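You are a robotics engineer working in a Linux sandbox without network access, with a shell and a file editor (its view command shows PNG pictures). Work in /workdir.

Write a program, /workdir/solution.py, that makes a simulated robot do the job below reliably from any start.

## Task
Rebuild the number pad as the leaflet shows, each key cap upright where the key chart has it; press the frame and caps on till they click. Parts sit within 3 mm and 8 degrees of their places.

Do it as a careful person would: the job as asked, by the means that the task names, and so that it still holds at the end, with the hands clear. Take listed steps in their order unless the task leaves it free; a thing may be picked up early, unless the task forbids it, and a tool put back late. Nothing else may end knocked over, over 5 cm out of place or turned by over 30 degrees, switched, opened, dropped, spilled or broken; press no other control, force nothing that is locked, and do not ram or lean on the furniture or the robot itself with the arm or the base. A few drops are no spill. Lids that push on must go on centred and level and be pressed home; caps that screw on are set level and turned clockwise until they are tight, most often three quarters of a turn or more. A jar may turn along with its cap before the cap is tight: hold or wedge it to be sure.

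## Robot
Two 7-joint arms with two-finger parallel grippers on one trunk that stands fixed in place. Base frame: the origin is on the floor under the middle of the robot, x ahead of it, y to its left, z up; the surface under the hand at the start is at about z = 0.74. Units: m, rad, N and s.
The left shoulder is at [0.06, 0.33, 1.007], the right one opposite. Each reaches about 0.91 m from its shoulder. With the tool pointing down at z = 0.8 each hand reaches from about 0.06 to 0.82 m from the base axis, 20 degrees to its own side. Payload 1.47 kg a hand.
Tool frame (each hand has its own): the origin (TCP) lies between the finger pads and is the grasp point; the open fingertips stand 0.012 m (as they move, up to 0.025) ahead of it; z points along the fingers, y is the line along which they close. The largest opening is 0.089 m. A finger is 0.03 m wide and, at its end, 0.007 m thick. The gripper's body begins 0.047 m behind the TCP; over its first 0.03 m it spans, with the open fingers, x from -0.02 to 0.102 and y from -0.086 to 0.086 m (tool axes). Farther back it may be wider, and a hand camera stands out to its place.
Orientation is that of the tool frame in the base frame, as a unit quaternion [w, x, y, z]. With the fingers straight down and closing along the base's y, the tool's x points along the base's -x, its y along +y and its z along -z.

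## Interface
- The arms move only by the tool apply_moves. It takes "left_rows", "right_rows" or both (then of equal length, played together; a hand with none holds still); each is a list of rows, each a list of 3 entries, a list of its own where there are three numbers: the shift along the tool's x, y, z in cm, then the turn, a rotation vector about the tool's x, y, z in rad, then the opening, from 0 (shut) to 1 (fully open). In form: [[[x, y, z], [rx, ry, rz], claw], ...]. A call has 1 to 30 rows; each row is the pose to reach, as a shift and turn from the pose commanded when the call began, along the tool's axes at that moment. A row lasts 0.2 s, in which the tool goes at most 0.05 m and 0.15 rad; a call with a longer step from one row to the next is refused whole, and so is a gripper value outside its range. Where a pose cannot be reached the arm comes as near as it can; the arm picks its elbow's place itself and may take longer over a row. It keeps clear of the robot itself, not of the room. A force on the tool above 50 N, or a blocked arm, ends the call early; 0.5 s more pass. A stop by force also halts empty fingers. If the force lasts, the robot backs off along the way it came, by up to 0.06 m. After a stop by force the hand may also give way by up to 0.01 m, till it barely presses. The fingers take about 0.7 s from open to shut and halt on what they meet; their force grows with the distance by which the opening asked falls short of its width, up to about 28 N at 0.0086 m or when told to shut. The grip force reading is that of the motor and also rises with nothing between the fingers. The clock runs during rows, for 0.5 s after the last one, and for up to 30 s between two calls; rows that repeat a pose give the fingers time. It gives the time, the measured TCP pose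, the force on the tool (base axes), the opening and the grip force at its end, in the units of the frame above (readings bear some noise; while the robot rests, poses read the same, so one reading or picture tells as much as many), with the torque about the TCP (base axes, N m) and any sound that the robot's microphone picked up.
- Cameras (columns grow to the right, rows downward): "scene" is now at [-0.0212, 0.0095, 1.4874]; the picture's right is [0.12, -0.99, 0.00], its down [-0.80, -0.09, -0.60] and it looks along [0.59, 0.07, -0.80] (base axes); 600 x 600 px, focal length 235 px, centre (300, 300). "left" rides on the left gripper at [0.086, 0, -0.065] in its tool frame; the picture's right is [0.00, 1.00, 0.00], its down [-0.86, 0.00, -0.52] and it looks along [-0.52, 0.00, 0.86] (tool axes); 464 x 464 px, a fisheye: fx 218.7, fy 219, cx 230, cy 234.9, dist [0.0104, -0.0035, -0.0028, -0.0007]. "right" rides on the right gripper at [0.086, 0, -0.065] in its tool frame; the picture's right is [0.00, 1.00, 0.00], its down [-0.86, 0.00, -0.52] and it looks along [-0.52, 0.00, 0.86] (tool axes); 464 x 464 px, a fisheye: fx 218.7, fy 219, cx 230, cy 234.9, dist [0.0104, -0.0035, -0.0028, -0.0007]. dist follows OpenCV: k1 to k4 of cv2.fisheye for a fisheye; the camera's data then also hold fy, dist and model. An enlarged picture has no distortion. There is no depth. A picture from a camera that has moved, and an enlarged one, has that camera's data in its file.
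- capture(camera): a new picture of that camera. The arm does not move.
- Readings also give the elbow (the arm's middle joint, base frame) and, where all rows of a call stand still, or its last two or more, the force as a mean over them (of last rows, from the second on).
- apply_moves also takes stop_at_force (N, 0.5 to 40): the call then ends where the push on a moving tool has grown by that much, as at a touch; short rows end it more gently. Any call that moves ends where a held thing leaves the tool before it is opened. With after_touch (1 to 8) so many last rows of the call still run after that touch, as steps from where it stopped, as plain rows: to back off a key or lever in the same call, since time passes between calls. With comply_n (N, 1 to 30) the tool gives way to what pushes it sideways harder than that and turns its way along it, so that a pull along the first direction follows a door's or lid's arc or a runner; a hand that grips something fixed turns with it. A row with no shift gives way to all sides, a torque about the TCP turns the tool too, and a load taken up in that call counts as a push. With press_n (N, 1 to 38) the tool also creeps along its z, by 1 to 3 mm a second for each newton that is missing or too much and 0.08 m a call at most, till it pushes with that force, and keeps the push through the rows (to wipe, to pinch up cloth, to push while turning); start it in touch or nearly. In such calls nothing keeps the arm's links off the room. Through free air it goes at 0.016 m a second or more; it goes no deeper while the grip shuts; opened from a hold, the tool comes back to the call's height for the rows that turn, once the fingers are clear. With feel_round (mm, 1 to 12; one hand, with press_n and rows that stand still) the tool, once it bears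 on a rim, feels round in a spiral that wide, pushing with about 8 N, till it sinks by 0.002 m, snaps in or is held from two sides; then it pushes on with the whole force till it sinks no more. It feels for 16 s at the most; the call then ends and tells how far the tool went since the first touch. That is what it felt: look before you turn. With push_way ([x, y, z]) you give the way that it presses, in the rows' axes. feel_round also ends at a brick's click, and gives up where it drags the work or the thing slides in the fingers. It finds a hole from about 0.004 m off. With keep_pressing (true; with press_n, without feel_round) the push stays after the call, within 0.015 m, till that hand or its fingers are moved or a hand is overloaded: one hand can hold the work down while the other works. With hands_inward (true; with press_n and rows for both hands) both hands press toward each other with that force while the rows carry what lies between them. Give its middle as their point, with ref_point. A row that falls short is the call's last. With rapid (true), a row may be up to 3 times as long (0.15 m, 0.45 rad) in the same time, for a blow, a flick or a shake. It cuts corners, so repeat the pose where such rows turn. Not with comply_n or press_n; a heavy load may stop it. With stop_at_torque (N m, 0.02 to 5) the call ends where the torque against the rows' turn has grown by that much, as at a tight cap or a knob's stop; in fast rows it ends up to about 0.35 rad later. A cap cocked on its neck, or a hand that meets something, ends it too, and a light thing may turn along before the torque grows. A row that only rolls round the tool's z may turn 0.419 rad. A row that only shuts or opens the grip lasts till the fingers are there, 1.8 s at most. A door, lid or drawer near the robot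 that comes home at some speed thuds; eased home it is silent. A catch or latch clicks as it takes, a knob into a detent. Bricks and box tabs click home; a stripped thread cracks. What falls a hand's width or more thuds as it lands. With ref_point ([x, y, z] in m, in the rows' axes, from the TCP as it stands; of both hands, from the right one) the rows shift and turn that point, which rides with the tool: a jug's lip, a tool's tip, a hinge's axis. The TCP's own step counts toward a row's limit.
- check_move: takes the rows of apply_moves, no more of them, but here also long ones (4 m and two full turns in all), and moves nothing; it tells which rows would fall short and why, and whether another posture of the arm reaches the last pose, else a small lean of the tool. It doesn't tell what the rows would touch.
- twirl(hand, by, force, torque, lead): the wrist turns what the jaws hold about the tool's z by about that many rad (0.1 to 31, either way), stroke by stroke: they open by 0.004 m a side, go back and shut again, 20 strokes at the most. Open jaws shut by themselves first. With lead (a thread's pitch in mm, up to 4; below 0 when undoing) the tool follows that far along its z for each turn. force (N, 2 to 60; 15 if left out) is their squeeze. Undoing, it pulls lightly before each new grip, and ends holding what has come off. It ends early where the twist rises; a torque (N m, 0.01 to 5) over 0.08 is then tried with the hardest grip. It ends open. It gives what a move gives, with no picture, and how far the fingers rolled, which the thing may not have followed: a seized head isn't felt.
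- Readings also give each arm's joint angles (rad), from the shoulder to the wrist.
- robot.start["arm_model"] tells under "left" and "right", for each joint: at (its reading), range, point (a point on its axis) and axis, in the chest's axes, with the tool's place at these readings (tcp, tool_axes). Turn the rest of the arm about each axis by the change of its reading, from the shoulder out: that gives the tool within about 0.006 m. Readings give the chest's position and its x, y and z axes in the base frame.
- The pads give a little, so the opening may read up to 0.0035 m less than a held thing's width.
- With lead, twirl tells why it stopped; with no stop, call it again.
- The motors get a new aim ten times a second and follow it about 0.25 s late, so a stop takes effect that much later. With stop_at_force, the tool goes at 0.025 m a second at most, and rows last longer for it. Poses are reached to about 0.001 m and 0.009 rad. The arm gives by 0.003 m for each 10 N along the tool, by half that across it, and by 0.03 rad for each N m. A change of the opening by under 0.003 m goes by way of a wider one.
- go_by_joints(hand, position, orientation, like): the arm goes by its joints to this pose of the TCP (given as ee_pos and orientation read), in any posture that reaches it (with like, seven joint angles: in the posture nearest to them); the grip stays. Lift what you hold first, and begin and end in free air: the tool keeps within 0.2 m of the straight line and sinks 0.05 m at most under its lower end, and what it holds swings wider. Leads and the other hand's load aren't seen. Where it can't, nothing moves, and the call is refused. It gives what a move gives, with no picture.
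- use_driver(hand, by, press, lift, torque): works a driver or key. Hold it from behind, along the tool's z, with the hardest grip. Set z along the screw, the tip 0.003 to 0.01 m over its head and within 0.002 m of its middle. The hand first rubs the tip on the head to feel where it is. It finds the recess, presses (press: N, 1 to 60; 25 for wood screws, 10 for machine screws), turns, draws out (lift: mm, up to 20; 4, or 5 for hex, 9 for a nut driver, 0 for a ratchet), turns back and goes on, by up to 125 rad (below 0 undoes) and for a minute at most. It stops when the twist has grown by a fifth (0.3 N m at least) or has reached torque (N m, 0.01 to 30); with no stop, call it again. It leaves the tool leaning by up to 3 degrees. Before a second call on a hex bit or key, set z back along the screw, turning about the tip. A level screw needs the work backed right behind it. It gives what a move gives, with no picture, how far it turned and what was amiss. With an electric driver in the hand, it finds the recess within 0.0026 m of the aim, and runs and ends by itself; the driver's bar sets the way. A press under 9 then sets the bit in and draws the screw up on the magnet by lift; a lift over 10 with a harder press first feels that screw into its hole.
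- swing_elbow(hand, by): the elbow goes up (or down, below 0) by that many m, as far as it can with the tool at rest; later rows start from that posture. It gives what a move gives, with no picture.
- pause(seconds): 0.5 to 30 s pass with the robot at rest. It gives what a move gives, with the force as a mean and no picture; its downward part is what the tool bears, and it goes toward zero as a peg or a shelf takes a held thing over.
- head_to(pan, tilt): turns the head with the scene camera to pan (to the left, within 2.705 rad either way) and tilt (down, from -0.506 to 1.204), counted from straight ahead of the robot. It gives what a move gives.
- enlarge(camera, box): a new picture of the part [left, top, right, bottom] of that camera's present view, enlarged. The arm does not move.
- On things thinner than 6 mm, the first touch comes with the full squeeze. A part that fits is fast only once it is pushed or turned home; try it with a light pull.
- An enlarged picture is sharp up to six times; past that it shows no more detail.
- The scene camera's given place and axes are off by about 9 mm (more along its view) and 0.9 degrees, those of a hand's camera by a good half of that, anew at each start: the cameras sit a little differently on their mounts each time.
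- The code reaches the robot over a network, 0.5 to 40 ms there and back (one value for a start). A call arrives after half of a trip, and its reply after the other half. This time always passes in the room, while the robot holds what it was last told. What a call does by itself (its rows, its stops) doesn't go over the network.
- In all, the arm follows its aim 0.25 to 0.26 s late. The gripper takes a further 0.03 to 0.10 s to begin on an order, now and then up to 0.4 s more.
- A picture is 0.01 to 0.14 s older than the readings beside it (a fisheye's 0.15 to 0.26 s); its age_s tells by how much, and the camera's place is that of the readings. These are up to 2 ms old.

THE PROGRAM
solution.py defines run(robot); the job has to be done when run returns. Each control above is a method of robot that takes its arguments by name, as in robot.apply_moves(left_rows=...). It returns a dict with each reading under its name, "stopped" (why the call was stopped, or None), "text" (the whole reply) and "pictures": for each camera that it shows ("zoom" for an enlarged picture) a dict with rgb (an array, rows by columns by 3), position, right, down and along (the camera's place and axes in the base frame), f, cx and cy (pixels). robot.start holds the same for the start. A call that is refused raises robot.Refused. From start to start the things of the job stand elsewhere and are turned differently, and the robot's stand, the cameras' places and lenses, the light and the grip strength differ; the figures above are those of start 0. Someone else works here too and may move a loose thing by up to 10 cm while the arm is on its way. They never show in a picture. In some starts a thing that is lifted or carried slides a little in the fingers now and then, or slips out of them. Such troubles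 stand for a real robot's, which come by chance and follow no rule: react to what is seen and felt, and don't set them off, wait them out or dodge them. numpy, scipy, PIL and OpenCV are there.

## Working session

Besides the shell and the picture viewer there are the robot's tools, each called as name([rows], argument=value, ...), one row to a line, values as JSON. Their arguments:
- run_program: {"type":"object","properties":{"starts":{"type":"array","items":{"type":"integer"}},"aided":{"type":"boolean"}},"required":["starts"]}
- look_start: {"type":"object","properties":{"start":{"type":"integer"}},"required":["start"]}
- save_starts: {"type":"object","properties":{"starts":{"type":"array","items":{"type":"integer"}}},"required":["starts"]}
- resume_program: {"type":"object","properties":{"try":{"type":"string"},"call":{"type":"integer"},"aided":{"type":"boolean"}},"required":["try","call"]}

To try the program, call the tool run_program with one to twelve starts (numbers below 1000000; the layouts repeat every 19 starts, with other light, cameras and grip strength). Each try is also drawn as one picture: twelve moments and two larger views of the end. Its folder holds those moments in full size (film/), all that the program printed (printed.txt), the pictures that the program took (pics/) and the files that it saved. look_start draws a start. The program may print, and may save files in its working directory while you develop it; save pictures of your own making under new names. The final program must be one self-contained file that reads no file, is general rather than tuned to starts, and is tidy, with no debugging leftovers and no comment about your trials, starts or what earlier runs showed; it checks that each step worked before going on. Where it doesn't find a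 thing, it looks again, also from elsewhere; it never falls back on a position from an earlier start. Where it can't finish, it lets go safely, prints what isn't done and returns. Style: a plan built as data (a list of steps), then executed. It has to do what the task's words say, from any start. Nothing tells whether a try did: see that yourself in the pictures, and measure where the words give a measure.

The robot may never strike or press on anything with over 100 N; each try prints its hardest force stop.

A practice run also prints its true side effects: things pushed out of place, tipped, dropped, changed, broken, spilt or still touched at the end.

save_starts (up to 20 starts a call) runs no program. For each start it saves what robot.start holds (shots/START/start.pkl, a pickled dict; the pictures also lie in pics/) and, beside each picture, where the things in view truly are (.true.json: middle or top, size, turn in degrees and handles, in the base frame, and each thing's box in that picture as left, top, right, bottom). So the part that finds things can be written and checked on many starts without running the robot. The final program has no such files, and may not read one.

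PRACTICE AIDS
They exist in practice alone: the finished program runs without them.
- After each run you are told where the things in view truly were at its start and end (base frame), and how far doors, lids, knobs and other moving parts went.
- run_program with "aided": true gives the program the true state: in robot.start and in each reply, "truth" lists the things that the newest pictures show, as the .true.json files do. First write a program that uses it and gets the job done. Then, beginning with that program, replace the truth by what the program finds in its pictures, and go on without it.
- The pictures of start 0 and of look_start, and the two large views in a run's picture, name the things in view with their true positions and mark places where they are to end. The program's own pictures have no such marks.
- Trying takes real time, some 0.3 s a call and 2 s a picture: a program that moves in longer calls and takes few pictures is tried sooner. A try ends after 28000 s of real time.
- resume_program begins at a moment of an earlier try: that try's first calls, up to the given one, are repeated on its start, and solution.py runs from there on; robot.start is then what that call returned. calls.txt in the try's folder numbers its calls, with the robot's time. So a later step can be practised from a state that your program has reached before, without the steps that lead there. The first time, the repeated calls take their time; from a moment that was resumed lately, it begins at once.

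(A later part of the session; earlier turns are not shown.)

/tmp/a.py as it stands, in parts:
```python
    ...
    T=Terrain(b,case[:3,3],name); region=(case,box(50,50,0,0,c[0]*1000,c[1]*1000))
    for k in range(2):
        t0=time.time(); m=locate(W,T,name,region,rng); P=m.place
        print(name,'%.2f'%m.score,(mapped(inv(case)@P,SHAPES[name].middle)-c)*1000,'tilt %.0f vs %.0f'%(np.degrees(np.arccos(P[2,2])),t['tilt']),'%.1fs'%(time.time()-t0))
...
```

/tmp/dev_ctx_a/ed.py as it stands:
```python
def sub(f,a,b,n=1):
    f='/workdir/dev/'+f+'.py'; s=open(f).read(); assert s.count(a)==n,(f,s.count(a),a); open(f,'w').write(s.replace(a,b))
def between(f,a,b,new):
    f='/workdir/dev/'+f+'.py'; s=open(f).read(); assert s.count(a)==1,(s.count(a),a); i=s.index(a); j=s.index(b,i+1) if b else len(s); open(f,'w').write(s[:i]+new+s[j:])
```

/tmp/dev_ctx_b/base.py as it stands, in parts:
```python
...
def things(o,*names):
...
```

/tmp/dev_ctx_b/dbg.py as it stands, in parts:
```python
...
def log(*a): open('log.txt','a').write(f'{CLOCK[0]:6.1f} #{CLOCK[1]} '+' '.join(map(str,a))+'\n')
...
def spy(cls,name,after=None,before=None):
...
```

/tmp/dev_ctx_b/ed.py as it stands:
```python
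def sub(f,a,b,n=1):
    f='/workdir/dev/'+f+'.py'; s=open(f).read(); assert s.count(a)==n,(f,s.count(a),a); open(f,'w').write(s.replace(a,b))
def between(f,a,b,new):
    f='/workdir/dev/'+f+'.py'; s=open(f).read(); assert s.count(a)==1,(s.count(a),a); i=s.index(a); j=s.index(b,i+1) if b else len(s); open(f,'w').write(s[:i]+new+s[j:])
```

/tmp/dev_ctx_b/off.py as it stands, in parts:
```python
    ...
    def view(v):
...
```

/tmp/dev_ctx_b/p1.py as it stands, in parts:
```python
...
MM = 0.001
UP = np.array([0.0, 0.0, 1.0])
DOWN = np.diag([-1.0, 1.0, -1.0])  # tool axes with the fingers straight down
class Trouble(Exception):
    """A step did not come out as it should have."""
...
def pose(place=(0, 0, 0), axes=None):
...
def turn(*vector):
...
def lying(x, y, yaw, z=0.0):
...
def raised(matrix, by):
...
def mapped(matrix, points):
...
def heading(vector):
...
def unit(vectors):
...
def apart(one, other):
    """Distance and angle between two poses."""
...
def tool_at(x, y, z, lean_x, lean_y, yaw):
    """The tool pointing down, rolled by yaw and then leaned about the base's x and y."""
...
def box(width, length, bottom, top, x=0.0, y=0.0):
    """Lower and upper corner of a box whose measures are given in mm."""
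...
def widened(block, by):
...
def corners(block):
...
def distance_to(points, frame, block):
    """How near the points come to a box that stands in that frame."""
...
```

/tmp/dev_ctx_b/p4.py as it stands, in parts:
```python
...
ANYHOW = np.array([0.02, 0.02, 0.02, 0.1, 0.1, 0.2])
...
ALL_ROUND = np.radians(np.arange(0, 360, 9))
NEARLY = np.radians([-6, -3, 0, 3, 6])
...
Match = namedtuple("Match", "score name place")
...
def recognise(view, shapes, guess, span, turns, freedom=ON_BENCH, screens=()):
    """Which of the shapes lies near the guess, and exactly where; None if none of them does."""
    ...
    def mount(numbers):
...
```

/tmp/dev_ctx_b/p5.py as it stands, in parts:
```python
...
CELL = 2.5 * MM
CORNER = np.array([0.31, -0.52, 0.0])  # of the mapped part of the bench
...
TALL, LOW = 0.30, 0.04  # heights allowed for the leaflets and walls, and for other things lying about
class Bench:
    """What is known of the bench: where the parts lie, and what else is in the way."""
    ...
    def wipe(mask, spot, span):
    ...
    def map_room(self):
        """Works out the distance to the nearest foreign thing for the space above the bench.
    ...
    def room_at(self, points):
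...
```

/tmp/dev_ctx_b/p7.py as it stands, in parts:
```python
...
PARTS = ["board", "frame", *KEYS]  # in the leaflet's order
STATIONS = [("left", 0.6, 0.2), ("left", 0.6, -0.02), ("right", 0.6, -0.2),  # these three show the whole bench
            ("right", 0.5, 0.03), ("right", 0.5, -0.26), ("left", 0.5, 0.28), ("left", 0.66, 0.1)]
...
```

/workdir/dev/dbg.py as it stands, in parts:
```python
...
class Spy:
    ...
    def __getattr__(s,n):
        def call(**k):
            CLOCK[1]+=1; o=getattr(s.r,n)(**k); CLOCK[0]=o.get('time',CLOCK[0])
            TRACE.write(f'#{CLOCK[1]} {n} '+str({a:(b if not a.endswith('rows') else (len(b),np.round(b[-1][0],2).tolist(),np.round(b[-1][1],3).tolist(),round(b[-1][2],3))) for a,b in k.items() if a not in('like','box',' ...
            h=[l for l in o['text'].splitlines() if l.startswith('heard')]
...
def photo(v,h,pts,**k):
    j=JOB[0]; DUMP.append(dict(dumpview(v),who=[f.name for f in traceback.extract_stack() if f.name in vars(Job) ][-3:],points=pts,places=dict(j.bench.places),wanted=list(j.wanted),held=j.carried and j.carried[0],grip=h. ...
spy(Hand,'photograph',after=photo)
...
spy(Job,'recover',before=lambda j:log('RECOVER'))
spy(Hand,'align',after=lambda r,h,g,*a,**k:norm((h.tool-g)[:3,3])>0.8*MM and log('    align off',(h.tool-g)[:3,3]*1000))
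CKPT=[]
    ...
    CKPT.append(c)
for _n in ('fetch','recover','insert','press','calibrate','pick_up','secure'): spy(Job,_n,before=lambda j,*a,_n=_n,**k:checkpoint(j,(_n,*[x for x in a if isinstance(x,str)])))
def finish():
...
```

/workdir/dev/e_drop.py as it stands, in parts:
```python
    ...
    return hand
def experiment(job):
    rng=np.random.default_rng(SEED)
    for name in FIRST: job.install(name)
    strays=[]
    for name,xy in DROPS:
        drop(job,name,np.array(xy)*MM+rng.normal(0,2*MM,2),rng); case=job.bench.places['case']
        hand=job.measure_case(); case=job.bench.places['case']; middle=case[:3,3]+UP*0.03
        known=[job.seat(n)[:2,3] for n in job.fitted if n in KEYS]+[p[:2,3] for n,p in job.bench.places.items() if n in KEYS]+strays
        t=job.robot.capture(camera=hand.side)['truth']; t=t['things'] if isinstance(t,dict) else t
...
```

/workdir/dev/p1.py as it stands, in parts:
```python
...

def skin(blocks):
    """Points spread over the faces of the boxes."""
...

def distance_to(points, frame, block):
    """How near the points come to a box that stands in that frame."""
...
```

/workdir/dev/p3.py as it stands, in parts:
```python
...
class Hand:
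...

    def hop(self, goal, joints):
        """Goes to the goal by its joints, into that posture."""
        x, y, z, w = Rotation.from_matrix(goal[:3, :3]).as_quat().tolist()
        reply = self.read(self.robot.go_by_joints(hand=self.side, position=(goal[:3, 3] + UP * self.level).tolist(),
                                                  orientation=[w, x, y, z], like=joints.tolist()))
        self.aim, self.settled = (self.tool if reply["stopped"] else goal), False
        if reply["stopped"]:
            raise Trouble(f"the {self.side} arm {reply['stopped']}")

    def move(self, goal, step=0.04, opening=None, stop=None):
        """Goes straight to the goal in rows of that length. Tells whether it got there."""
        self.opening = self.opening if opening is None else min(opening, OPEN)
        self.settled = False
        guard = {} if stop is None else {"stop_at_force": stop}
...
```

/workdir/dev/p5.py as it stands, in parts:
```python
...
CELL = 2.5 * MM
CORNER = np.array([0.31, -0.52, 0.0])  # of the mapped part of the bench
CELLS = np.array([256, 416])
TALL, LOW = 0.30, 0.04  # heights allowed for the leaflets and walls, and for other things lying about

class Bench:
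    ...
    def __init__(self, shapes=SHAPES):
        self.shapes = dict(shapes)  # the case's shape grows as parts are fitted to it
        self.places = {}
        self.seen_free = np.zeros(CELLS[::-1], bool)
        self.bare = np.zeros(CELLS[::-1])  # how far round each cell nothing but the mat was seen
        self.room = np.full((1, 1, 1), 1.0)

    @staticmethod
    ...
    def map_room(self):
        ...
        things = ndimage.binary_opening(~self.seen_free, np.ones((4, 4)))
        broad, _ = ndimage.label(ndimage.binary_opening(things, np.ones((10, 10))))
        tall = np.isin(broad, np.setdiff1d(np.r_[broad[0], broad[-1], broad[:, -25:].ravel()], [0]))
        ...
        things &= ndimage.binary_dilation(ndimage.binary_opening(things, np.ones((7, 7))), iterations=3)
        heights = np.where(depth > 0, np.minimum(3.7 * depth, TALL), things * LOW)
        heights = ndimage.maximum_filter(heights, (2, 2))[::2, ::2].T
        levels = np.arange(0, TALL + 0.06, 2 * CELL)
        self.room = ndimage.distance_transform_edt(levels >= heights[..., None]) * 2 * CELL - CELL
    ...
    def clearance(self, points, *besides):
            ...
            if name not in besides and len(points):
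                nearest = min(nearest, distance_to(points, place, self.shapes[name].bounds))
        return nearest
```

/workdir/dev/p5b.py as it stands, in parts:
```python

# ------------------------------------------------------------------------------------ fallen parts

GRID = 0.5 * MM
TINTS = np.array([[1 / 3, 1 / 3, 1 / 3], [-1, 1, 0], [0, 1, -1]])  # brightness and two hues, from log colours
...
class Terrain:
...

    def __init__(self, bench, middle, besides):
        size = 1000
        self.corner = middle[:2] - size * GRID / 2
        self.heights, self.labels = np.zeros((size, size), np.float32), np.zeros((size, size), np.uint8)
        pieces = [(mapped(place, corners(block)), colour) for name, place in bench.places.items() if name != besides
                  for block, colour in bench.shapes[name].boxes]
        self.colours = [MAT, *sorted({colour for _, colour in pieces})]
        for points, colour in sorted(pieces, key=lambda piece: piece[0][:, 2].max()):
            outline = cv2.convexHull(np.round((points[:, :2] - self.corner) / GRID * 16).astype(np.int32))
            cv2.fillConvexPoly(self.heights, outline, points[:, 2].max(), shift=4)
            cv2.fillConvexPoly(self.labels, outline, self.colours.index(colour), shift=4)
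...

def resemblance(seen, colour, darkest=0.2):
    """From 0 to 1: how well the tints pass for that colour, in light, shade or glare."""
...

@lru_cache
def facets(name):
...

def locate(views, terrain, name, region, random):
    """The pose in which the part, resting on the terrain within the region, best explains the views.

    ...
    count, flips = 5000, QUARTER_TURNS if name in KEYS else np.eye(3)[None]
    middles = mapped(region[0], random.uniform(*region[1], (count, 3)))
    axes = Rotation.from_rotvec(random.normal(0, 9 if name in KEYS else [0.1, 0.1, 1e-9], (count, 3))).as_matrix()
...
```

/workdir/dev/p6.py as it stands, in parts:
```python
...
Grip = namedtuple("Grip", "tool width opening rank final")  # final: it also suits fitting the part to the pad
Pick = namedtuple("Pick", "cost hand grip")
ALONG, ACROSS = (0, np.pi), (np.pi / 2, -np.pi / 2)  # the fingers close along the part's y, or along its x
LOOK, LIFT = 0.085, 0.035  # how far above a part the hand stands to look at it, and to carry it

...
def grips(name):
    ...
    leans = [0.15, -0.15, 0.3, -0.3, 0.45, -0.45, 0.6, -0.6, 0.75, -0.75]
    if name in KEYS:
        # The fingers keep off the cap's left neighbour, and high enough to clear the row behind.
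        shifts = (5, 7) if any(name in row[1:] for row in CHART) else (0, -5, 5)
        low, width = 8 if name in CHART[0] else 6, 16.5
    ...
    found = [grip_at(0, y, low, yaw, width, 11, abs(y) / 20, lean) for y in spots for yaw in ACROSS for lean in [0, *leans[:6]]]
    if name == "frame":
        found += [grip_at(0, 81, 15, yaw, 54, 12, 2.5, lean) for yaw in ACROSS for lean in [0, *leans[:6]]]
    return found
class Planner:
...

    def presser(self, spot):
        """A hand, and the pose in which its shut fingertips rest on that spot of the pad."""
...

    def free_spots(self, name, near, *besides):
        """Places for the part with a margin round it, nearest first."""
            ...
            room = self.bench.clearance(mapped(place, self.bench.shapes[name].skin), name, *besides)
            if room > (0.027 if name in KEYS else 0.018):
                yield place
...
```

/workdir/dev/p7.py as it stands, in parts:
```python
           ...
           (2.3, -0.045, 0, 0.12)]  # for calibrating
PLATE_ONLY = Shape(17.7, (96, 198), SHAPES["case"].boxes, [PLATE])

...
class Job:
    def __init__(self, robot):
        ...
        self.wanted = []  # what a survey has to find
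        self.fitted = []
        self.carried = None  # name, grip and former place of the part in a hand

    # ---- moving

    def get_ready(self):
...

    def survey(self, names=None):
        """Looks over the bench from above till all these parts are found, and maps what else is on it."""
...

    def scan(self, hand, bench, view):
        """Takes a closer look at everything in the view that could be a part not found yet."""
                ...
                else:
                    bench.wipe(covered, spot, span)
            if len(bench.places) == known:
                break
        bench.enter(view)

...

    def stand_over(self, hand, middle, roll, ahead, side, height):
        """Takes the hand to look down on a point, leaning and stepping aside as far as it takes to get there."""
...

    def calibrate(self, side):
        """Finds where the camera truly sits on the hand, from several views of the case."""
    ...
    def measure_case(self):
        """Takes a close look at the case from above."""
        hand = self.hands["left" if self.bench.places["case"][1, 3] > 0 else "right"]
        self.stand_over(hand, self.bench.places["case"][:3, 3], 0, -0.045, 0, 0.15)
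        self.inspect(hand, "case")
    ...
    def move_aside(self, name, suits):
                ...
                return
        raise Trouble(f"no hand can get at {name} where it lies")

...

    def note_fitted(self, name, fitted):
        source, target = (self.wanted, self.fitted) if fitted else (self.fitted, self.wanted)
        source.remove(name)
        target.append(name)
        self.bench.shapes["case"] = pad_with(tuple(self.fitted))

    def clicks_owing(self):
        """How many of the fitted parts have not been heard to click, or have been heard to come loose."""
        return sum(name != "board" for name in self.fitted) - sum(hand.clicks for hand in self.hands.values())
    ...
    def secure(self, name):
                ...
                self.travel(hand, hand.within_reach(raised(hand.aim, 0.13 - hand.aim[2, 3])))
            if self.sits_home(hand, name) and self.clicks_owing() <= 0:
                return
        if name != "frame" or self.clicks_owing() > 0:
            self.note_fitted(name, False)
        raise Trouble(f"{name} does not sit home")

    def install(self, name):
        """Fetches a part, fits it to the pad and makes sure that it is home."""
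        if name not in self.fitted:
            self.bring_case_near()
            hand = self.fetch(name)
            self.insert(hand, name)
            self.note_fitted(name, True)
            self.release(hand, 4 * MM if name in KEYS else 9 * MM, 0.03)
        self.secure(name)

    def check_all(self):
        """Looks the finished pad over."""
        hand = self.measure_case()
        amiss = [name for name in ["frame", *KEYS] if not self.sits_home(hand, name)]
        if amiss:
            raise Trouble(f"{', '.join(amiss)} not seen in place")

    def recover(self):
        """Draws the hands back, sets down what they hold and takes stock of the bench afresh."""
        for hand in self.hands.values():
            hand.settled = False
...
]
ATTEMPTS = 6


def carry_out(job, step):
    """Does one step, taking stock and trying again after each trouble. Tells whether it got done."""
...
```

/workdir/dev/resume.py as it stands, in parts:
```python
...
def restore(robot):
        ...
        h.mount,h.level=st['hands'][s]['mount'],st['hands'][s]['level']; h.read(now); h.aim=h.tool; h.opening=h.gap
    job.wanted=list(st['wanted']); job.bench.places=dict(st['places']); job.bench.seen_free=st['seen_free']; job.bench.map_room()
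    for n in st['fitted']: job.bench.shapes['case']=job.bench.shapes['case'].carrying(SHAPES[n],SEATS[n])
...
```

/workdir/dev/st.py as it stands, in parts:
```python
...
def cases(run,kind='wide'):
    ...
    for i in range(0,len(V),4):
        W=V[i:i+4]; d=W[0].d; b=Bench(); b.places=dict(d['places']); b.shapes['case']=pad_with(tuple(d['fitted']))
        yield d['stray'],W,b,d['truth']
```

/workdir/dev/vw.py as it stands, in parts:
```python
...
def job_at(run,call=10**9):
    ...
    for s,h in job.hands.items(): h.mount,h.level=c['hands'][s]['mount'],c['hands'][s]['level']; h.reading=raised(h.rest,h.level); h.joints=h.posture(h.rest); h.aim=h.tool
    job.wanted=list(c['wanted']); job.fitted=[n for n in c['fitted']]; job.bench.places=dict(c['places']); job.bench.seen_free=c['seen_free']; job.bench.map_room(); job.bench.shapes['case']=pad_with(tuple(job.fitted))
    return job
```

View /tmp/o.png

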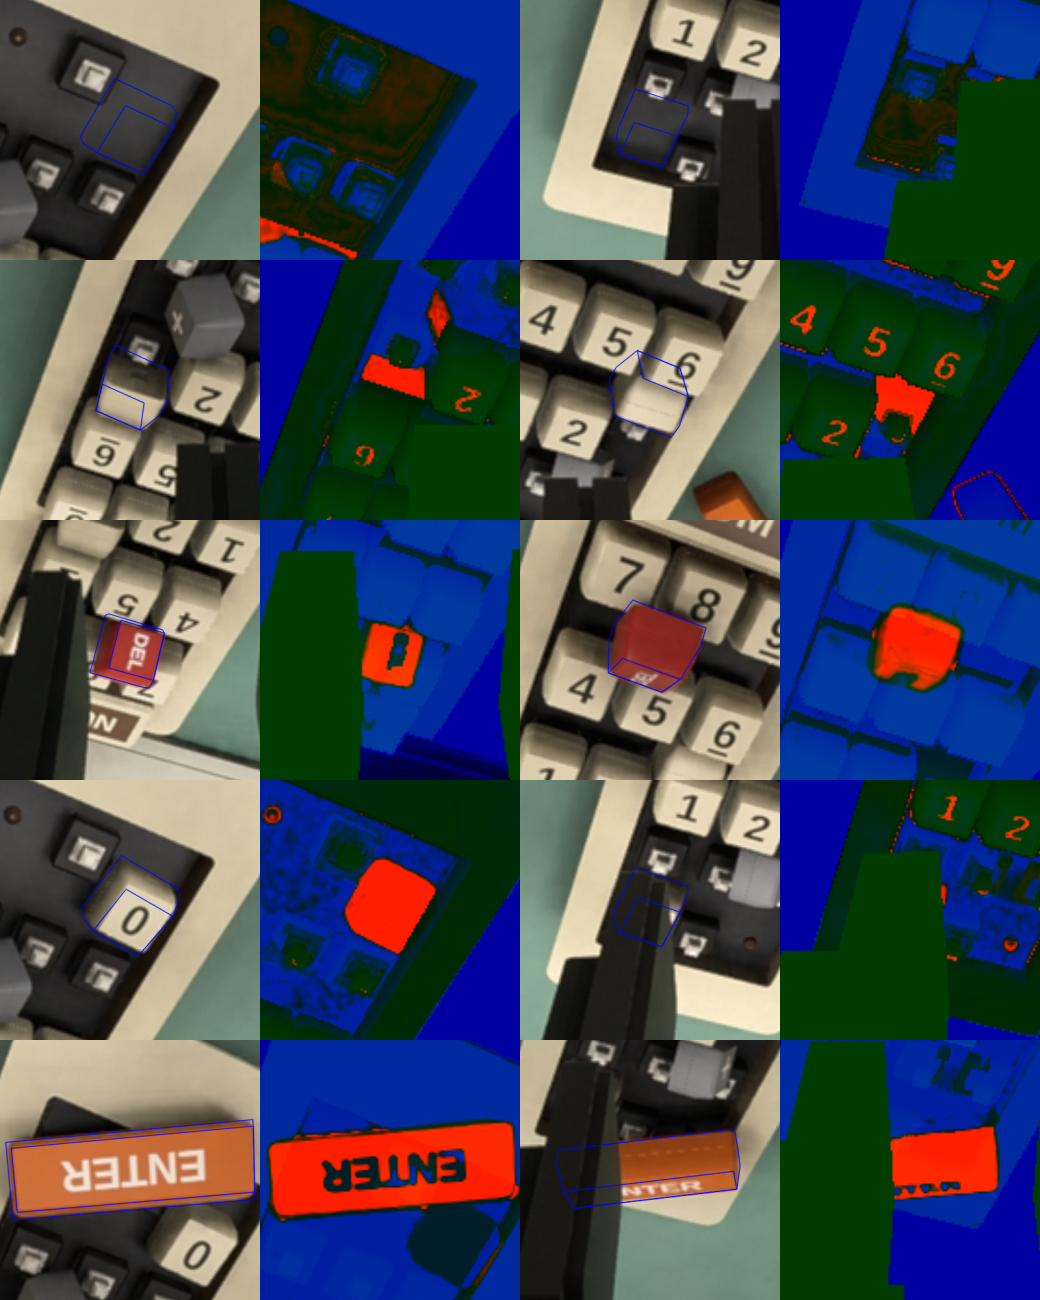

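```bash
cd /workdir/dev && python3 - <<'E'
from ed import *
# ---- geometry
between('p1','def skin(blocks):','def distance_to','''def skin(blocks, pitch=5 * MM, most=7):
    """Points spread over the faces of the boxes; on large boxes they are up to 12 mm apart."""
    points = []
    for low, high in blocks:
        counts = np.clip((high - low) // pitch + 2, 2, np.maximum(most, (high - low) // (12 * MM))).astype(int)
        grid = np.stack(np.meshgrid(*map(np.linspace, low, high, counts)), -1).reshape(-1, 3)
        points.append(grid[((grid == low) | (grid == high)).any(1)])
    return np.vstack(points)


''')
# ---- hands
between('p3','    def hop(self, goal, joints):','    def move(self','''    def hop(self, goal, joints):
        """Goes to the goal by its joints, into that posture; or straight there if the joints find no way."""
        x, y, z, w = Rotation.from_matrix(goal[:3, :3]).as_quat().tolist()
        try:
            self.read(self.robot.go_by_joints(hand=self.side, position=(goal[:3, 3] + UP * self.level).tolist(),
                                              orientation=[w, x, y, z], like=joints.tolist()))
        except self.robot.Refused:
            return self.go(goal)
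        self.aim, self.settled = (self.tool if self.stopped else goal), False
        if self.stopped:
            raise Trouble(f"the {self.side} arm {self.stopped}")

''')
# ---- bench
sub('p5','''CORNER = np.array([0.31, -0.52, 0.0])  # of the mapped part of the bench
CELLS = np.array([256, 416])
''','''CORNER = np.array([0.16, -0.52, 0.0])  # of the mapped part of the bench
CELLS = np.array([316, 416])
FRONT = 60  # so many rows of cells may lie beyond the bench's front edge
''')
sub('p5','''        self.places = {}
''','''        self.places = {}
        self.oddities = []  # spots with something of a cap's size that is not an upright cap
''')
sub('p5','''        self.room = np.full((1, 1, 1), 1.0)
''','''        self.foreign = ~self.seen_free
        self.room = np.full((1, 1, 1), 1.0)
''')
sub('p5','''        broad, _ = ndimage''','''        things[:, :FRONT] = things[:, FRONT, None]
        broad, _ = ndimage''')
sub('p5','''        heights = np.where(depth > 0, np.minimum(3.7 * depth, TALL), things * LOW)
''','''        heights = np.where(depth > 0, np.minimum(3.7 * depth, TALL), things * LOW)
        self.foreign = heights > 0
''')
sub('p5','''                nearest = min(nearest, distance_to(points, place, self.shapes[name].bounds))
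''','''                gap = distance_to(points, place, self.shapes[name].bounds)
                if gap < 3 * MM:
                    gap = min(distance_to(points, place, block) for block in self.shapes[name].blocks)
                nearest = min(nearest, gap)
''')
# ---- fallen parts
between('p5b','    def __init__(self, bench, middle, besides):','        for points, colour in sorted(pieces','''    def __init__(self, bench, middle, besides):
        size = 1000
        self.corner = middle[:2] - size * GRID / 2
        pieces = [(mapped(place, corners(block)), colour) for name, place in bench.places.items() if name != besides
                  for block, colour in bench.shapes[name].boxes]
        self.colours = [MAT, *sorted({colour for _, colour in pieces})]
        mapping = np.c_[np.eye(2) * CELL, CORNER[:2] - self.corner] / GRID
        foreign = cv2.warpAffine(bench.foreign.astype(np.uint8), mapping, (size, size), flags=cv2.INTER_NEAREST)
        self.heights, self.labels = foreign * np.float32(MM), foreign * np.uint8(len(self.colours))
''')
between('p5b','def resemblance','@lru_cache','''def resemblance(seen, colour):
    """From 0 to 1: how well the tints pass for that colour, in light, shade or glare."""
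    shades = np.vstack([np.outer(np.geomspace(0.2, 1.15, 12), colour), np.add.outer([30, 60], np.multiply(colour, 0.8))])
    misses = [(((seen - tint) / [0.15, *[0.04 + 0.15 * norm(tint[1:])] * 2]) ** 2).sum(-1) for tint in tints(shades)]
    return np.exp(-np.min(misses, axis=0) / 2)


def evidence(view, terrain, colour):
    """For each pixel: the height of what it should show, and from -1 to 1 whether it shows this colour instead."""
    heights, labels, flat = terrain.seen_in(view)
    seen = tints(cv2.GaussianBlur(view.rgb, (0, 0), 0.7))
    plain = [np.isfinite(heights) & (labels == label) & (flat | (label == 0)) for label in range(len(terrain.colours))]
    seen -= np.median(np.vstack([seen[where] - tints(np.array(other)) for where, other in zip(plain, terrain.colours)
                                 if other in (MAT, CREAM)]), axis=0)  # the colour of the light
    unprinted = ndimage.grey_closing(seen[..., 0], int(2.5 * MM / view.grain(view.tool @ pose(UP * 0.1))) | 1)
    usual = (labels == len(terrain.colours)) * 1.0
    for label, other in enumerate(terrain.colours):
        where = ndimage.maximum_filter(labels == label, 3)
        fits = resemblance(seen[where], other)
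        if plain[label].sum() > 100:
            level = np.percentile(seen[plain[label], 0], 70)
            if other == colour:  # among its own kind a cap shows by its shaded sides
                fits *= ~flat[where] | (unprinted[where] > level - 0.3)
            elif max(other) < 80:
                fits *= seen[where, 0] < level + 0.15
        usual[where] = np.maximum(usual[where], fits)
    odds = np.clip(np.log((resemblance(seen, colour) + 0.03) / (usual * 1.1 + 0.05)) / 2, -1, 1)
    odds[labels == len(terrain.colours)] = odds[[0, -1]] = odds[:, [0, -1]] = 0
    return heights, odds


''')
sub('p5b','def locate(views, terrain, name, region, random):','def locate(views, terrain, name, frame, region, random):')
sub('p5b','within the region, best','within a box in that frame, best')
sub('p5b','mapped(region[0], random.uniform(*region[1], (count, 3)))','mapped(frame, random.uniform(*region, (count, 3)))')
open('p5b.py','a').write('''

Pinch = namedtuple("Pinch", "cost tool opening lay")  # lay: the tool's pose over the spot where the cap is laid down
LAYING = np.array([DOWN @ turn(0, lean, 0) for lean in np.arange(-0.5, 1.06, 0.05)])


@lru_cache
def swept(width, opening):
    """Points on the hand and on all that its fingers pass in closing, and how far each has to stay above things."""
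    tip = tip_length(width * MM) / MM
    fingers = skin([box(30, opening + 16, tip - 4, tip), box(30, opening + 28, tip - 42, tip - 4)], 3 * MM, 40)
    body = gripper_skin(opening * MM)
    body = body[body[:, 2] < -0.018]
    return np.vstack([fingers, body]), np.outer(np.repeat([MM, 9 * MM], [len(fingers), len(body)]), UP)


def laying(name, held, points, margins):
    """The cost and the tool's pose of the best way to lay down a cap that is held so: low, and nearly upright."""
    shape, ups = SHAPES[name], LAYING[:, 2]
    middle, outline = mapped(held, shape.middle), mapped(held, np.vstack([corners(block) for block in shape.blocks]))
    heights = ups @ middle - np.minimum((outline @ ups.T).min(0), (points @ ups.T - margins[:, 2:]).min(0) - MM)
    tilts = np.arccos(np.clip(ups @ held[:3, 2], -1, 1))
    costs = np.interp(tilts, [0, 0.5, 0.95, 1.9, 2.4], [0, 0.7, 4, 4.5, 8]) + heights / (4 * MM) + np.abs(ups[:, 0])
    best = costs.argmin()
    return costs[best], pose(UP * heights[best] - LAYING[best] @ middle, LAYING[best])


def pinches(name, place, terrain):
    """The ways to pinch a cap that lies anyhow, and to lay it down nearer to upright."""
    (points, normals, area), middle = facets(name), mapped(place, SHAPES[name].middle)
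    points, normals = (vectors[:1000] @ place[:3, :3].T for vectors in (points, normals))
    level_axis = place[:, np.abs(place[2, :3]).argmin()]
    for yaw, lean in itertools.product(heading(level_axis) + np.radians(range(0, 360, 15)), np.arange(-0.5, 0.8, 0.25)):
        axes = turn(0, 0, yaw) @ DOWN @ turn(0, lean, 0)
        across, facing = points @ axes[:, 1], normals @ axes
        width = int(np.ptp(across) / MM)
        tip = tip_length(width * MM)
        # Faces that are askew to the pads give less hold, least of all where they slope toward the hand.
        holds = np.exp(-(facing[:, 0] / 0.6) ** 2 - (facing[:, 2] / np.where(facing[:, 2] < 0, 0.45, 0.6)) ** 2)
        for shift, play in itertools.product(np.array([0, 4, -4, 8, -8, 12, -12]) * MM, (10, 5)):
            tool = pose(middle + axes @ [0, (across.min() + across.max()) / 2, -tip] + turn(0, 0, yaw)[:, 0] * shift, axes)
            hand, margins = swept(width, width + play)
            tool = raised(tool, max(terrain.lift(mapped(tool, hand) - margins, terrain.hulls), -8 * MM))
            local = mapped(inv(tool), points + middle)
            inside = (np.abs(local[:, 0]) < 14 * MM) & (local[:, 2] < tip - 0.5 * MM)
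            hold = min(holds[inside & (side * facing[:, 1] > 0.5)].sum() for side in (-1, 1)) * area / len(points)
            if hold > 5 * MM ** 2:
                cost, lay = laying(name, inv(tool) @ place, hand, margins)
                yield Pinch(cost + 150 * MM ** 2 / hold + abs(lean) + (play < 10), tool, (width + play) * MM, lay)
''')
# ---- planner
sub('p6','''    if name == "frame":
''','''    if name == "board":
        found += [grip_at(0, y, 2.5, yaw, width, 11, 3) for y in spots for yaw in ACROSS]
    if name == "frame":
''')
sub('p6','''    def presser(self, spot):''','''    def vantage(self, hand, middle, roll, ahead, side, height):
        """The pose from which to look down on a point, leaning and stepping aside as far as it takes; or None."""
        inward, away = hand.inward(middle), unit((middle - hand.rest[:3, 3] * [1, -1, 1]) * [1, 1, 0])
        for lean, shift in sorted(itertools.product(np.arange(0, 0.7, 0.05), np.arange(0, 0.13, 0.02)),
                                  key=lambda pair: pair[0] + 4 * pair[1]):
            tool = (pose(middle + shift * away, turn(*np.cross(UP, inward) * lean))
                    @ tool_at(0, 0, height, 0, 0, heading(inward) + roll) @ pose((ahead, side, 0)))
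            if self.room_for(hand, tool, OPEN, (0,)) > 0.03:
                return tool
        return None

    def rescue(self, name, random):
        """A hand, a pinch, a grip and a spot with which a fallen cap can be laid down in the open."""
        place = self.bench.places[name]
        options = pinches(name, place, Terrain(self.bench, place[:3, 3], name))
        for pinch in sorted(options, key=lambda pinch: pinch.cost * random.uniform(1, 1.1)):
            for hand in sorted(self.hands, key=lambda hand: hand.resting):
                if all(self.room_for(hand, raised(pinch.tool, height), pinch.opening, (0,), *self.bench.places) > 0
                       for height in (0, LOOK)):
                    grip = Grip(pinch.lay, None, pinch.opening + 0.01, 0, False)
                    spot = self.open_spot(name, hand, grip, hand.posture(pinch.tool))
                    if spot is not None:
                        return hand, pinch, grip, spot
        raise Trouble(f"no hand can get at {name} where it has fallen")

    def open_spot(self, name, hand, grip, joints):
        """A spot near the cap with ample room, turned so that the arm needs little change from these joint angles."""
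        for spot in self.free_spots(name, self.bench.places[name], margin=0.04):
            if hand.stretch(spot @ tool_at(0, 0, 0.03, 0, 0, 0)) < REACH - 0.04:
                turned = [spot @ lying(0, 0, yaw) for yaw in np.radians(range(0, 360, 30))]
                postures = [(hand.posture(spot @ grip.tool), spot) for spot in turned
                            if self.room_to_pick(hand, name, grip, spot) > 5 * MM]
                bent = [(norm(other - joints), spot) for other, spot in postures if other[5] > 0.4]  # at the wrist
                if bent:
                    return min(bent, key=lambda option: option[0])[1]
        return None

    def presser(self, spot):''')
sub('p6','def free_spots(self, name, near, *besides):','def free_spots(self, name, near, *besides, margin=None):')
sub('p6','if room > (0.027 if name in KEYS else 0.018):','if room > (margin or (0.027 if name in KEYS else 0.018)):')
# ---- job
sub('p7','''        self.carried = None  # name, grip and former place of the part in a hand
''','''        self.carried = None  # name, grip and former place of the part in a hand
        self.strays = {}  # parts that may lie anyhow, and about where
        self.random = np.random.default_rng(0)
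''')
between('p7','    def survey(self, names=None):','    def scan(','''    def survey(self, names):
        """Finds all these parts."""
        self.wanted = list(names)
        if missing := self.take_stock():
            raise Trouble(f"nothing is seen of {', '.join(missing)}")

    def take_stock(self):
        """Looks over the bench from above for the wanted parts and maps what else is on it. Tells which are missing."""
        former, bench = self.bench, Bench(self.bench.shapes)
        for count, (side, x, y) in enumerate(STATIONS):
            if count >= 3 and set(self.wanted) <= set(bench.places):
                break
            hand = self.hands[side]
            tool = tool_at(0, 0, 0, -0.25 * hand.sign, 0, hand.sign * np.pi / 2)
            self.travel(hand, pose([x, y, 0.4] - mapped(tool, hand.mount[:3, 3]), tool[:3, :3]))
            hand.set_fingers(OPEN)
            self.scan(hand, bench, hand.photograph(corners(box(720, 520, 0, 0)) + [x + 0.01, y + 0.025 * hand.sign, 0]))
        missing = [name for name in self.wanted if name not in bench.places]
        if missing:  # what is new on the bench may be one of them
            bench.places, bench.seen_free = {**former.places, **bench.places}, bench.seen_free | former.seen_free
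        bench.map_room()
        self.bench = self.planner.bench = bench
        return missing

''')
sub('p7','''                else:
                    bench.wipe(covered, spot, span)
''','''                else:
                    bench.wipe(covered, spot, span)
                    bench.oddities += [np.r_[spot, 0]] * (match is None)
''')
between('p7','    def stand_over(self','    def calibrate','''    def stand_over(self, hand, middle, *stance):
        tool = self.planner.vantage(hand, middle, *stance)
        if tool is None:
            raise Trouble(f"the {hand.side} hand has no room to look down from")
        self.travel(hand, tool)

    def nearer_hand(self, point):
        return self.hands["left" if point[1] > 0 else "right"]

''')
sub('p7','''        hand = self.hands["left" if self.bench.places["case"][1, 3] > 0 else "right"]
''','''        hand = self.nearer_hand(self.bench.places["case"][:3, 3])
''')
sub('p7','''        raise Trouble(f"no hand can get at {name} where it lies")''','''        if name in KEYS:
            self.strays[name] = here[:3, 3]
        raise Trouble(f"no hand can get at {name} where it lies")''')
between('p7','    def recover(self):','\n\n# ------','''    # ---- putting things right

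    def look_round(self, name, frame, region):
        """Looks from four sides for a part with its middle in a box in that frame. Gives the match and the views."""
        middle = mapped(frame, region.mean(0))
        hand, views = self.nearer_hand(middle), []
        for roll in sorted((-2.3, -0.8, 0.8, 2.3), reverse=hand.joints[6] < 0):
            tool = self.planner.vantage(hand, middle, roll, 0, 0, 0.12 if name in KEYS else 0.18)
            if tool is not None:
                self.travel(hand, tool)
                hand.set_fingers(OPEN)
                views.append(hand.photograph(mapped(frame, corners(widened(region, SHAPES[name].size.max() * 0.7)))))
        if len(views) < 2:
            return Match(0, name, frame), views
        return locate(views, Terrain(self.bench, middle, name), name, frame, region, self.random), views

    def trace(self, name):
        """About where a fallen part is: at something new on the bench, on the pad, or near where it was lost."""
        lost = self.strays[name]
        spots = [spot for spot in self.bench.oddities if name in KEYS and self.bench.room_at(spot[None]) > 0]
        spots.sort(key=lambda spot: norm(spot - lost))
        leads = [(pose(spot), NEARBY) for index, spot in enumerate(spots)
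                 if all(norm(spot - other) > 0.025 for other in spots[:index])][:4]
        leads += [(self.bench.places["case"], widened(self.bench.shapes["case"].bounds, 0.015))] * (name in KEYS)
        matches = []
        for frame, region in leads + [(lying(*lost[:2], 0), box(160, 160, 0, 20))]:
            matches.append(self.look_round(name, frame, region)[0])
            if matches[-1].score > 0.3:
                break
        return max(matches, key=lambda match: match.score).place

    def sight(self, name):
        """Makes out how a fallen part lies. Tells whether it lies upright on the bench, where it can be taken."""
        shape = SHAPES[name]
        middle = mapped(self.bench.places.pop(name), shape.middle)
        (score, _, place), views = self.look_round(name, pose(middle - NEARBY.mean(0)), NEARBY)
        if score < 0.08:
            raise Trouble(f"nothing is seen of {name}")
        self.bench.places[name], middle = place, mapped(place, shape.middle)
        if name not in KEYS:
            matches = [recognise(view, {name: shape}, place, 0.01, np.r_[NEARLY, NEARLY + np.pi], ANYHOW,
                                 [(view.tool, gripper_blocks(OPEN))]) for view in views]
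            if any(matches):
                self.bench.places[name] = max(filter(None, matches), key=lambda match: match.score).place
            return middle[2] < shape.middle[2] + 2 * MM
        if middle[2] > 0.012:
            return False
        caps = {key: SHAPES[key] for key in KEYS if key in self.wanted}
        match = next(filter(None, (recognise(view, caps, lying(*middle[:2], 0), 5 * MM, ALL_ROUND) for view in views)), None)
        if match:
            self.bench.places[name] = match.place
        elif place[2, 2] > 0.9:  # no legend shows, so it lies face down
            self.bench.places[name] = place @ pose(2 * shape.middle, DOWN)
        return bool(match and self.planner.picks(name, match.place, final=False))

    def pinch(self, name):
        """Takes up a fallen cap and lays it down in the open, turned toward upright."""
        hand, pinch, grip, spot = self.planner.rescue(name, self.random)
        place = self.bench.places[name]
        top = mapped(place, SHAPES[name].skin)[:, 2].max()
        clear = top + 3 * MM - mapped(pinch.tool, gripper_skin(round(pinch.opening, 3)))[:, 2].min()
        self.travel(hand, raised(pinch.tool, LOOK))
        hand.go(raised(pinch.tool, clear + 0.012), opening=pinch.opening)
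        hand.align(raised(pinch.tool, clear))
        if not hand.move(pinch.tool, step=2 * MM, stop=4):
            hand.go(raised(hand.aim, 1.5 * MM))
        if hand.tool[2, 3] < pinch.tool[2, 3] + 3 * MM:
            hand.set_fingers(0)
        if 8 * MM < hand.gap < pinch.opening - 2 * MM:
            self.carried = name, grip._replace(width=hand.gap), spot
            hand.held, hand.grip = SHAPES[name], inv(pinch.tool) @ self.bench.places.pop(name)
            hand.go(raised(pinch.tool, LIFT), step=0.01)
            self.set_down(hand, spot)
            self.strays[name] = spot[:3, 3]
        else:
            hand.set_fingers(pinch.opening)
            hand.go(raised(hand.aim, LOOK), step=0.02)

    def retrieve(self, name):
        """Finds a fallen part and lays it upright on the bench."""
        if name in KEYS:
            self.measure_case()
        self.bench.places[name] = self.trace(name)
        for _ in range(6):
            if self.sight(name):
                del self.strays[name]
                return
            if name in KEYS:
                self.pinch(name)
            else:
                self.move_aside(name, lambda spot: True)
        raise Trouble(f"{name} cannot be laid upright")

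    def free_hands(self):
        """Draws the hands back and sets down what they hold."""
        for hand in self.hands.values():
            hand.settled = False
            hand.settle()
            hand.aim = hand.tool
            if hand.held and hand.gap < self.carried[1].width - 7 * MM:
                self.strays[self.carried[0]] = (hand.tool @ hand.grip)[:3, 3]
                hand.held = hand.grip = self.carried = None
            if hand.tool[2, 3] < 0.1:
                hand.move(raised(hand.aim, 0.1 - hand.tool[2, 3]), step=0.015)
            if hand.held:
                name, grip, former = self.carried
                spot = self.planner.spot_for(name, former, hand, grip, lambda spot: True)
                self.set_down(hand, former if spot is None else spot)

    def recover(self):
        """Frees the hands, takes stock of the bench afresh and retrieves what has fallen."""
        self.free_hands()
        missing = self.take_stock()
        for name in PARTS:
            if name in self.wanted and (name in missing or name in self.strays):
                self.strays.setdefault(name, self.bench.places.get(name, self.seat(name))[:3, 3])
                self.retrieve(name)
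                missing = self.take_stock()
        if missing:
            raise Trouble(f"nothing is seen of {', '.join(missing)}")
        if len(self.wanted) > 1:
            self.measure_case()
''')
sub('p7','''PLATE_ONLY =''','''NEARBY = box(60, 60, 0, 20)
PLATE_ONLY =''')
between('p7','def carry_out(job, step):',None,'''def carry_out(job, step, remedy):
    """Does one step, applying the remedy and trying again after each trouble. Tells whether it got done."""
    for attempt in range(ATTEMPTS):
        try:
            if attempt:
                remedy(job)
            step.action(job, *step.arguments)
            return True
        except (Trouble, job.robot.Refused) as trouble:
            print(f"Trouble while trying to {step.aim}: {trouble}.")
    return False


def run(robot):
    job = Job(robot)
    for index, step in enumerate(PLAN):
        if not carry_out(job, step, Job.recover):
            for last in (Step("let go", Job.free_hands, ()), PLAN[-1]):
                carry_out(job, last, Job.free_hands)
            print("Not done:", "; ".join(step.aim for step in PLAN[index:-1] or PLAN[index:]) + ".")
            return
    print("The number pad is rebuilt.")
''')
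sub('p7','ATTEMPTS = 6','ATTEMPTS = 8')
# ---- dev tools
sub('vw','job.bench.seen_free=c[\'seen_free\'];','job.bench.seen_free=np.pad(c[\'seen_free\'],((0,0),(CELLS[0]-c[\'seen_free\'].shape[1],0)));')
sub('resume','job.bench.seen_free=st[\'seen_free\'];','job.bench.seen_free=np.pad(st[\'seen_free\'],((0,0),(CELLS[0]-st[\'seen_free\'].shape[1],0)));')
sub('st',"b.shapes['case']=pad","b.foreign[:]=False; b.shapes['case']=pad")
E
cd .. && ./mk.sh && sed -i 's/locate(W,T,name,region,rng)/locate(W,T,name,*region,rng)/; s/for k in range(2)/for k in range(1)/' /tmp/a.py && cat >> /tmp/a.py <<'E'
for name,W,b,t in cases('025_start51'):
    case=b.places['case']; c=mapped(inv(case),np.array(t['centre'])-UP*0.74)
    T=Terrain(b,case[:3,3],name); P=locate(W,T,name,case,box(50,50,0,0,c[0]*1000,c[1]*1000),rng).place
    t0=time.time(); O=sorted(pinches(name,P,T),key=lambda p:p.cost); print(name,len(O),'%.1fs'%(time.time()-t0))
    for p in O[:2]:
        l=inv(case)@p.tool; print('   cost %.1f open %.0f'%(p.cost,p.opening*1000),'tip',mapped(l,UP*0.0249)*1000,'lean %.2f'%np.arcsin(l[2,0]),'close %.0f'%np.degrees(heading(l[:,1])),'lay %.2f'%np.arcsin(p.lay[2,0]),'tilt after %.0f'%np.degrees(np.arccos((p.lay@inv(p.tool)@P)[2,2])))
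E
python3 /tmp/a.py
```

```text
1687 solution.py
+ 0.32 [-0.45 -0.57 -0.46] tilt 61 vs 66 4.4s
3 0.34 [-0.86 -1.35  0.4 ] tilt 89 vs 92 4.2s
DEL 0.67 [ 0.24  0.11 -0.71] tilt 52 vs 49 4.6s
0 0.50 [ 0.59 -0.08  0.88] tilt 7 vs 0 4.9s
ENTER 0.81 [-0.28  0.46  0.73] tilt 18 vs 19 4.8s
+ 296 0.4s
   cost 10.7 open 30 tip [ 12.59 -27.02  40.93] lean 0.50 close -153 lay 0.15 tilt after 67
   cost 10.7 open 30 tip [ 12.59 -27.02  40.93] lean -0.50 close 27 lay -0.15 tilt after 67
3 0 0.4s
DEL 1122 0.8s
   cost 4.7 open 29 tip [-8.32 52.6  50.13] lean 0.75 close -0 lay -0.15 tilt after 5
   cost 4.7 open 29 tip [-8.32 52.59 46.41] lean 0.50 close -0 lay -0.20 tilt after 14
0 194 0.4s
   cost 7.7 open 28 tip [-16.31 -38.88  35.52] lean 0.25 close -6 lay 0.35 tilt after 3
   cost 7.7 open 28 tip [-16.31 -38.88  35.52] lean -0.25 close 174 lay -0.35 tilt after 3
ENTER 1774 1.0s
   cost 3.3 open 67 tip [  5.6  -59.51  33.22] lean -0.25 close -152 lay 0.05 tilt after 2
   cost 3.3 open 67 tip [  5.6  -59.51  33.22] lean 0.25 close 28 lay -0.05 tilt after 2
```

```bash
cd /workdir/dev && python3 - <<'E'
from ed import *
sub('p5b','''    fingers = skin([box(30, opening + 16, tip - 4, tip), box(30, opening + 28, tip - 42, tip - 4)], 3 * MM, 40)
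''','''    fingers = skin([box(30, opening + 2 * thick, tip - last, tip - first)
                    for first, last, thick in ((0, 3, 7), (3, 6, 9), (6, 9, 11), (9, 42, 14))], 3 * MM, 40)
''')
sub('p5b','''np.array([0, 4, -4, 8, -8, 12, -12]) * MM, (10, 5)''','''np.arange(-12, 13, 3) * MM, (10, 5)''')
between('p6','    def rescue(self, name, random):','    def open_spot','''    def rescue(self, name, random):
        """A hand, a pinch, a grip and a spot with which a cap can be taken from anywhere and laid in the open."""
        place = self.bench.places[name]
        options = pinches(name, place, Terrain(self.bench, place[:3, 3], name))
        for pinch in sorted(options, key=lambda pinch: pinch.cost * random.uniform(1, 1.1)):
            for hand in sorted(self.hands, key=lambda hand: hand.resting):
                if all(self.room_for(hand, raised(pinch.tool, height), pinch.opening, (0,), *self.bench.places) > 0
                       for height in (0, LOOK)):
                    grip = Grip(pinch.lay, None, pinch.opening + 0.01, 0, False)
                    spot = self.open_spot(name, hand, grip, hand.posture(pinch.tool))
                    if spot is not None:
                        return Rescue(hand, pinch, grip, spot)
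        return None

''')
sub('p6','''Pick = namedtuple("Pick", "cost hand grip")
''','''Pick = namedtuple("Pick", "cost hand grip")
Rescue = namedtuple("Rescue", "hand pinch grip spot")
''')
sub('p7','''    def pinch(self, name):
        """Takes up a fallen cap and lays it down in the open, turned toward upright."""
        hand, pinch, grip, spot = self.planner.rescue(name, self.random)
        place = self.bench.places[name]
''','''    def pinch(self, name, rescue):
        """Takes up a cap from wherever it is and lays it down in the open, turned toward upright."""
        (hand, pinch, grip, spot), place = rescue, self.bench.places[name]
''')
between('p7','    def retrieve(self, name):','    def free_hands','''    def free_cap(self, name, patience):
        """Pinches a fallen cap. Where the fingers get too little hold, the last fitted cap next to it comes off first."""
        rescue, last = self.planner.rescue(name, self.random), self.fitted[-1] if self.fitted else None
        if (last in KEYS and apart(self.seat(last), self.bench.places[name])[0] < 0.04
                and (rescue is None or rescue.pinch.cost > patience)):
            self.note_fitted(last, False)
            self.bench.places[last] = self.seat(last)
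            self.strays[last] = self.seat(last)[:3, 3]
            name, rescue = last, self.planner.rescue(last, self.random)
        if rescue is None:
            raise Trouble(f"no hand can get at {name}")
        self.pinch(name, rescue)

    def retrieve(self, name):
        """Finds a fallen part and lays it upright on the bench."""
        if name in KEYS:
            self.measure_case()
        self.bench.places[name] = self.trace(name)
        for attempt in range(7):
            if self.sight(name):
                del self.strays[name]
                return
            if name in KEYS:
                self.free_cap(name, 20 - 2 * attempt)
            else:
                self.move_aside(name, lambda spot: True)
        raise Trouble(f"{name} cannot be laid upright")

''')
between('p7','    def recover(self):','        if missing:\n            raise Trouble(f"nothing is seen of {\', \'.join(missing)}")\n        if len','''    def recover(self):
        """Frees the hands, takes stock of the bench afresh and retrieves what has fallen."""
        self.free_hands()
        missing = self.take_stock()
        for name in PARTS:
            if name in missing or name in self.strays:
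                self.strays.setdefault(name, self.bench.places.get(name, self.seat(name))[:3, 3])
                self.retrieve(name)
                missing = self.take_stock()
''')
sub('p7','''        self.fitted = []
''','''        self.fitted = []
        self.unsure = set()  # fitted, but not yet known to be home
''')
between('p7','    def note_fitted(self','    def clicks_owing','''    def note_fitted(self, name, fitted):
        source, target = (self.wanted, self.fitted) if fitted else (self.fitted, self.wanted)
        source.remove(name)
        target.append(name)
        self.unsure.add(name)
        self.bench.shapes["case"] = pad_with(tuple(self.fitted))

''')
between('p7','            if self.sits_home(hand, name) and self.clicks_owing() <= 0:','    # ---- putting','''            if self.sits_home(hand, name) and self.clicks_owing() <= 0:
                return self.unsure.remove(name)
        if name != "frame" or self.clicks_owing() > 0:
            self.note_fitted(name, False)
            self.strays[name] = self.seat(name)[:3, 3]
        raise Trouble(f"{name} does not sit home")

    def install(self, last):
        """Fits a part, and before it any that had to come off again, and makes sure that each is home."""
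        for name in PARTS[:PARTS.index(last) + 1]:
            if name not in self.fitted:
                self.bring_case_near()
                hand = self.fetch(name)
                self.insert(hand, name)
                self.note_fitted(name, True)
                self.release(hand, 4 * MM if name in KEYS else 9 * MM, 0.03)
            if name in self.unsure:
                self.secure(name)

    def check_all(self):
        """Looks the finished pad over, and sees to whatever is not in its place."""
        hand = self.measure_case()
        self.unsure |= {name for name in self.fitted[1:] if not self.sits_home(hand, name)}
        self.install(PARTS[-1])

''')
sub('dbg','''spy(Hand,'align',''','''TRUTH=[None]
def against(name,P):
    t=TRUTH[0]
    if not t: return ''
    c=mapped(P,SHAPES[name].middle)+UP*0.74; x=min((x for x in t if name not in KEYS or x['name']=='key cap'),key=lambda x:norm(x['centre']-c))
    return f"err {(c-x['centre'])*1000} true tilt {x.get('tilt')}"
def tilt(P): return 'tilt %.0f'%np.degrees(np.arccos(np.clip(P[2,2],-1,1)))
def on_pad(j,n,P): return mapped(inv(j.bench.places['case'])@P,SHAPES[n].middle)*1000
spy(Job,'look_round',after=lambda r,j,n,f,reg:log('  LOOK',n,len(r[1]),'views size',np.ptp(reg,axis=0)[:2]*1000,'score %.2f'%r[0].score,on_pad(j,n,r[0].place),tilt(r[0].place),against(n,r[0].place)))
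spy(Job,'sight',after=lambda r,j,n:log('  SIGHT',n,r))
spy(Job,'pinch',before=lambda j,n,r:log('  PINCH',n,r.hand.side,'cost %.1f open %.0f lean %.2f lay %.2f'%(r.pinch.cost,r.pinch.opening*1000,np.arcsin(r.pinch.tool[2,0]),np.arcsin(r.pinch.lay[2,0])),'then',tilt(r.pinch.lay@inv(r.pinch.tool)@j.bench.places[n]),'spot',r.spot[:2,3]*1000))
spy(Job,'take_stock',after=lambda r,j:log('  STOCK missing',r,'odd',len(j.bench.oddities)))
spy(Hand,'align',''')
sub('dbg',"CLOCK[0]=o.get('time',CLOCK[0])","CLOCK[0]=o.get('time',CLOCK[0])\n            if o.get('truth'): t=o['truth']; TRUTH[0]=t['things'] if isinstance(t,dict) else t")
sub('dbg',"wanted=list(j.wanted),held=","wanted=list(j.wanted),fitted=list(j.fitted),truth=TRUTH[0],held=")
sub('dbg',"'pick_up','secure')","'pick_up','secure','pinch')")
open('e_rec.py','w').write('''
def experiment(job):
    name=job.carried[0]; first=[True]
    def action(job):
        if first: first.pop(); raise Trouble('slip')
        job.install(name)
    print(carry_out(job,Step('install '+name,action,()),Job.recover),job.clicks_owing())
''')
E
cat > /workdir/lg.sh <<'E'
#!/bin/bash
# condensed log of the newest runs (or the named one)
cd /workdir; for r in ${@:-$(ls -td runs/* | head -1)}; do echo "== $r"; grep -E "LOOK|SIGHT|PINCH|STOCK|PRINT|heard: (pop|thud)|left the tool.*\[|PICK|picked False|home .* False|END" $r/log.txt | sed 's/; the commanded pose.*one//' | cut -c1-175; done
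E
chmod +x /workdir/lg.sh; cd .. && python3 dev/mkres.py 026_start66 371 dev/e_rec.py
```

```text
1813 solution.py
checkpoint 371 ('recover',)
```

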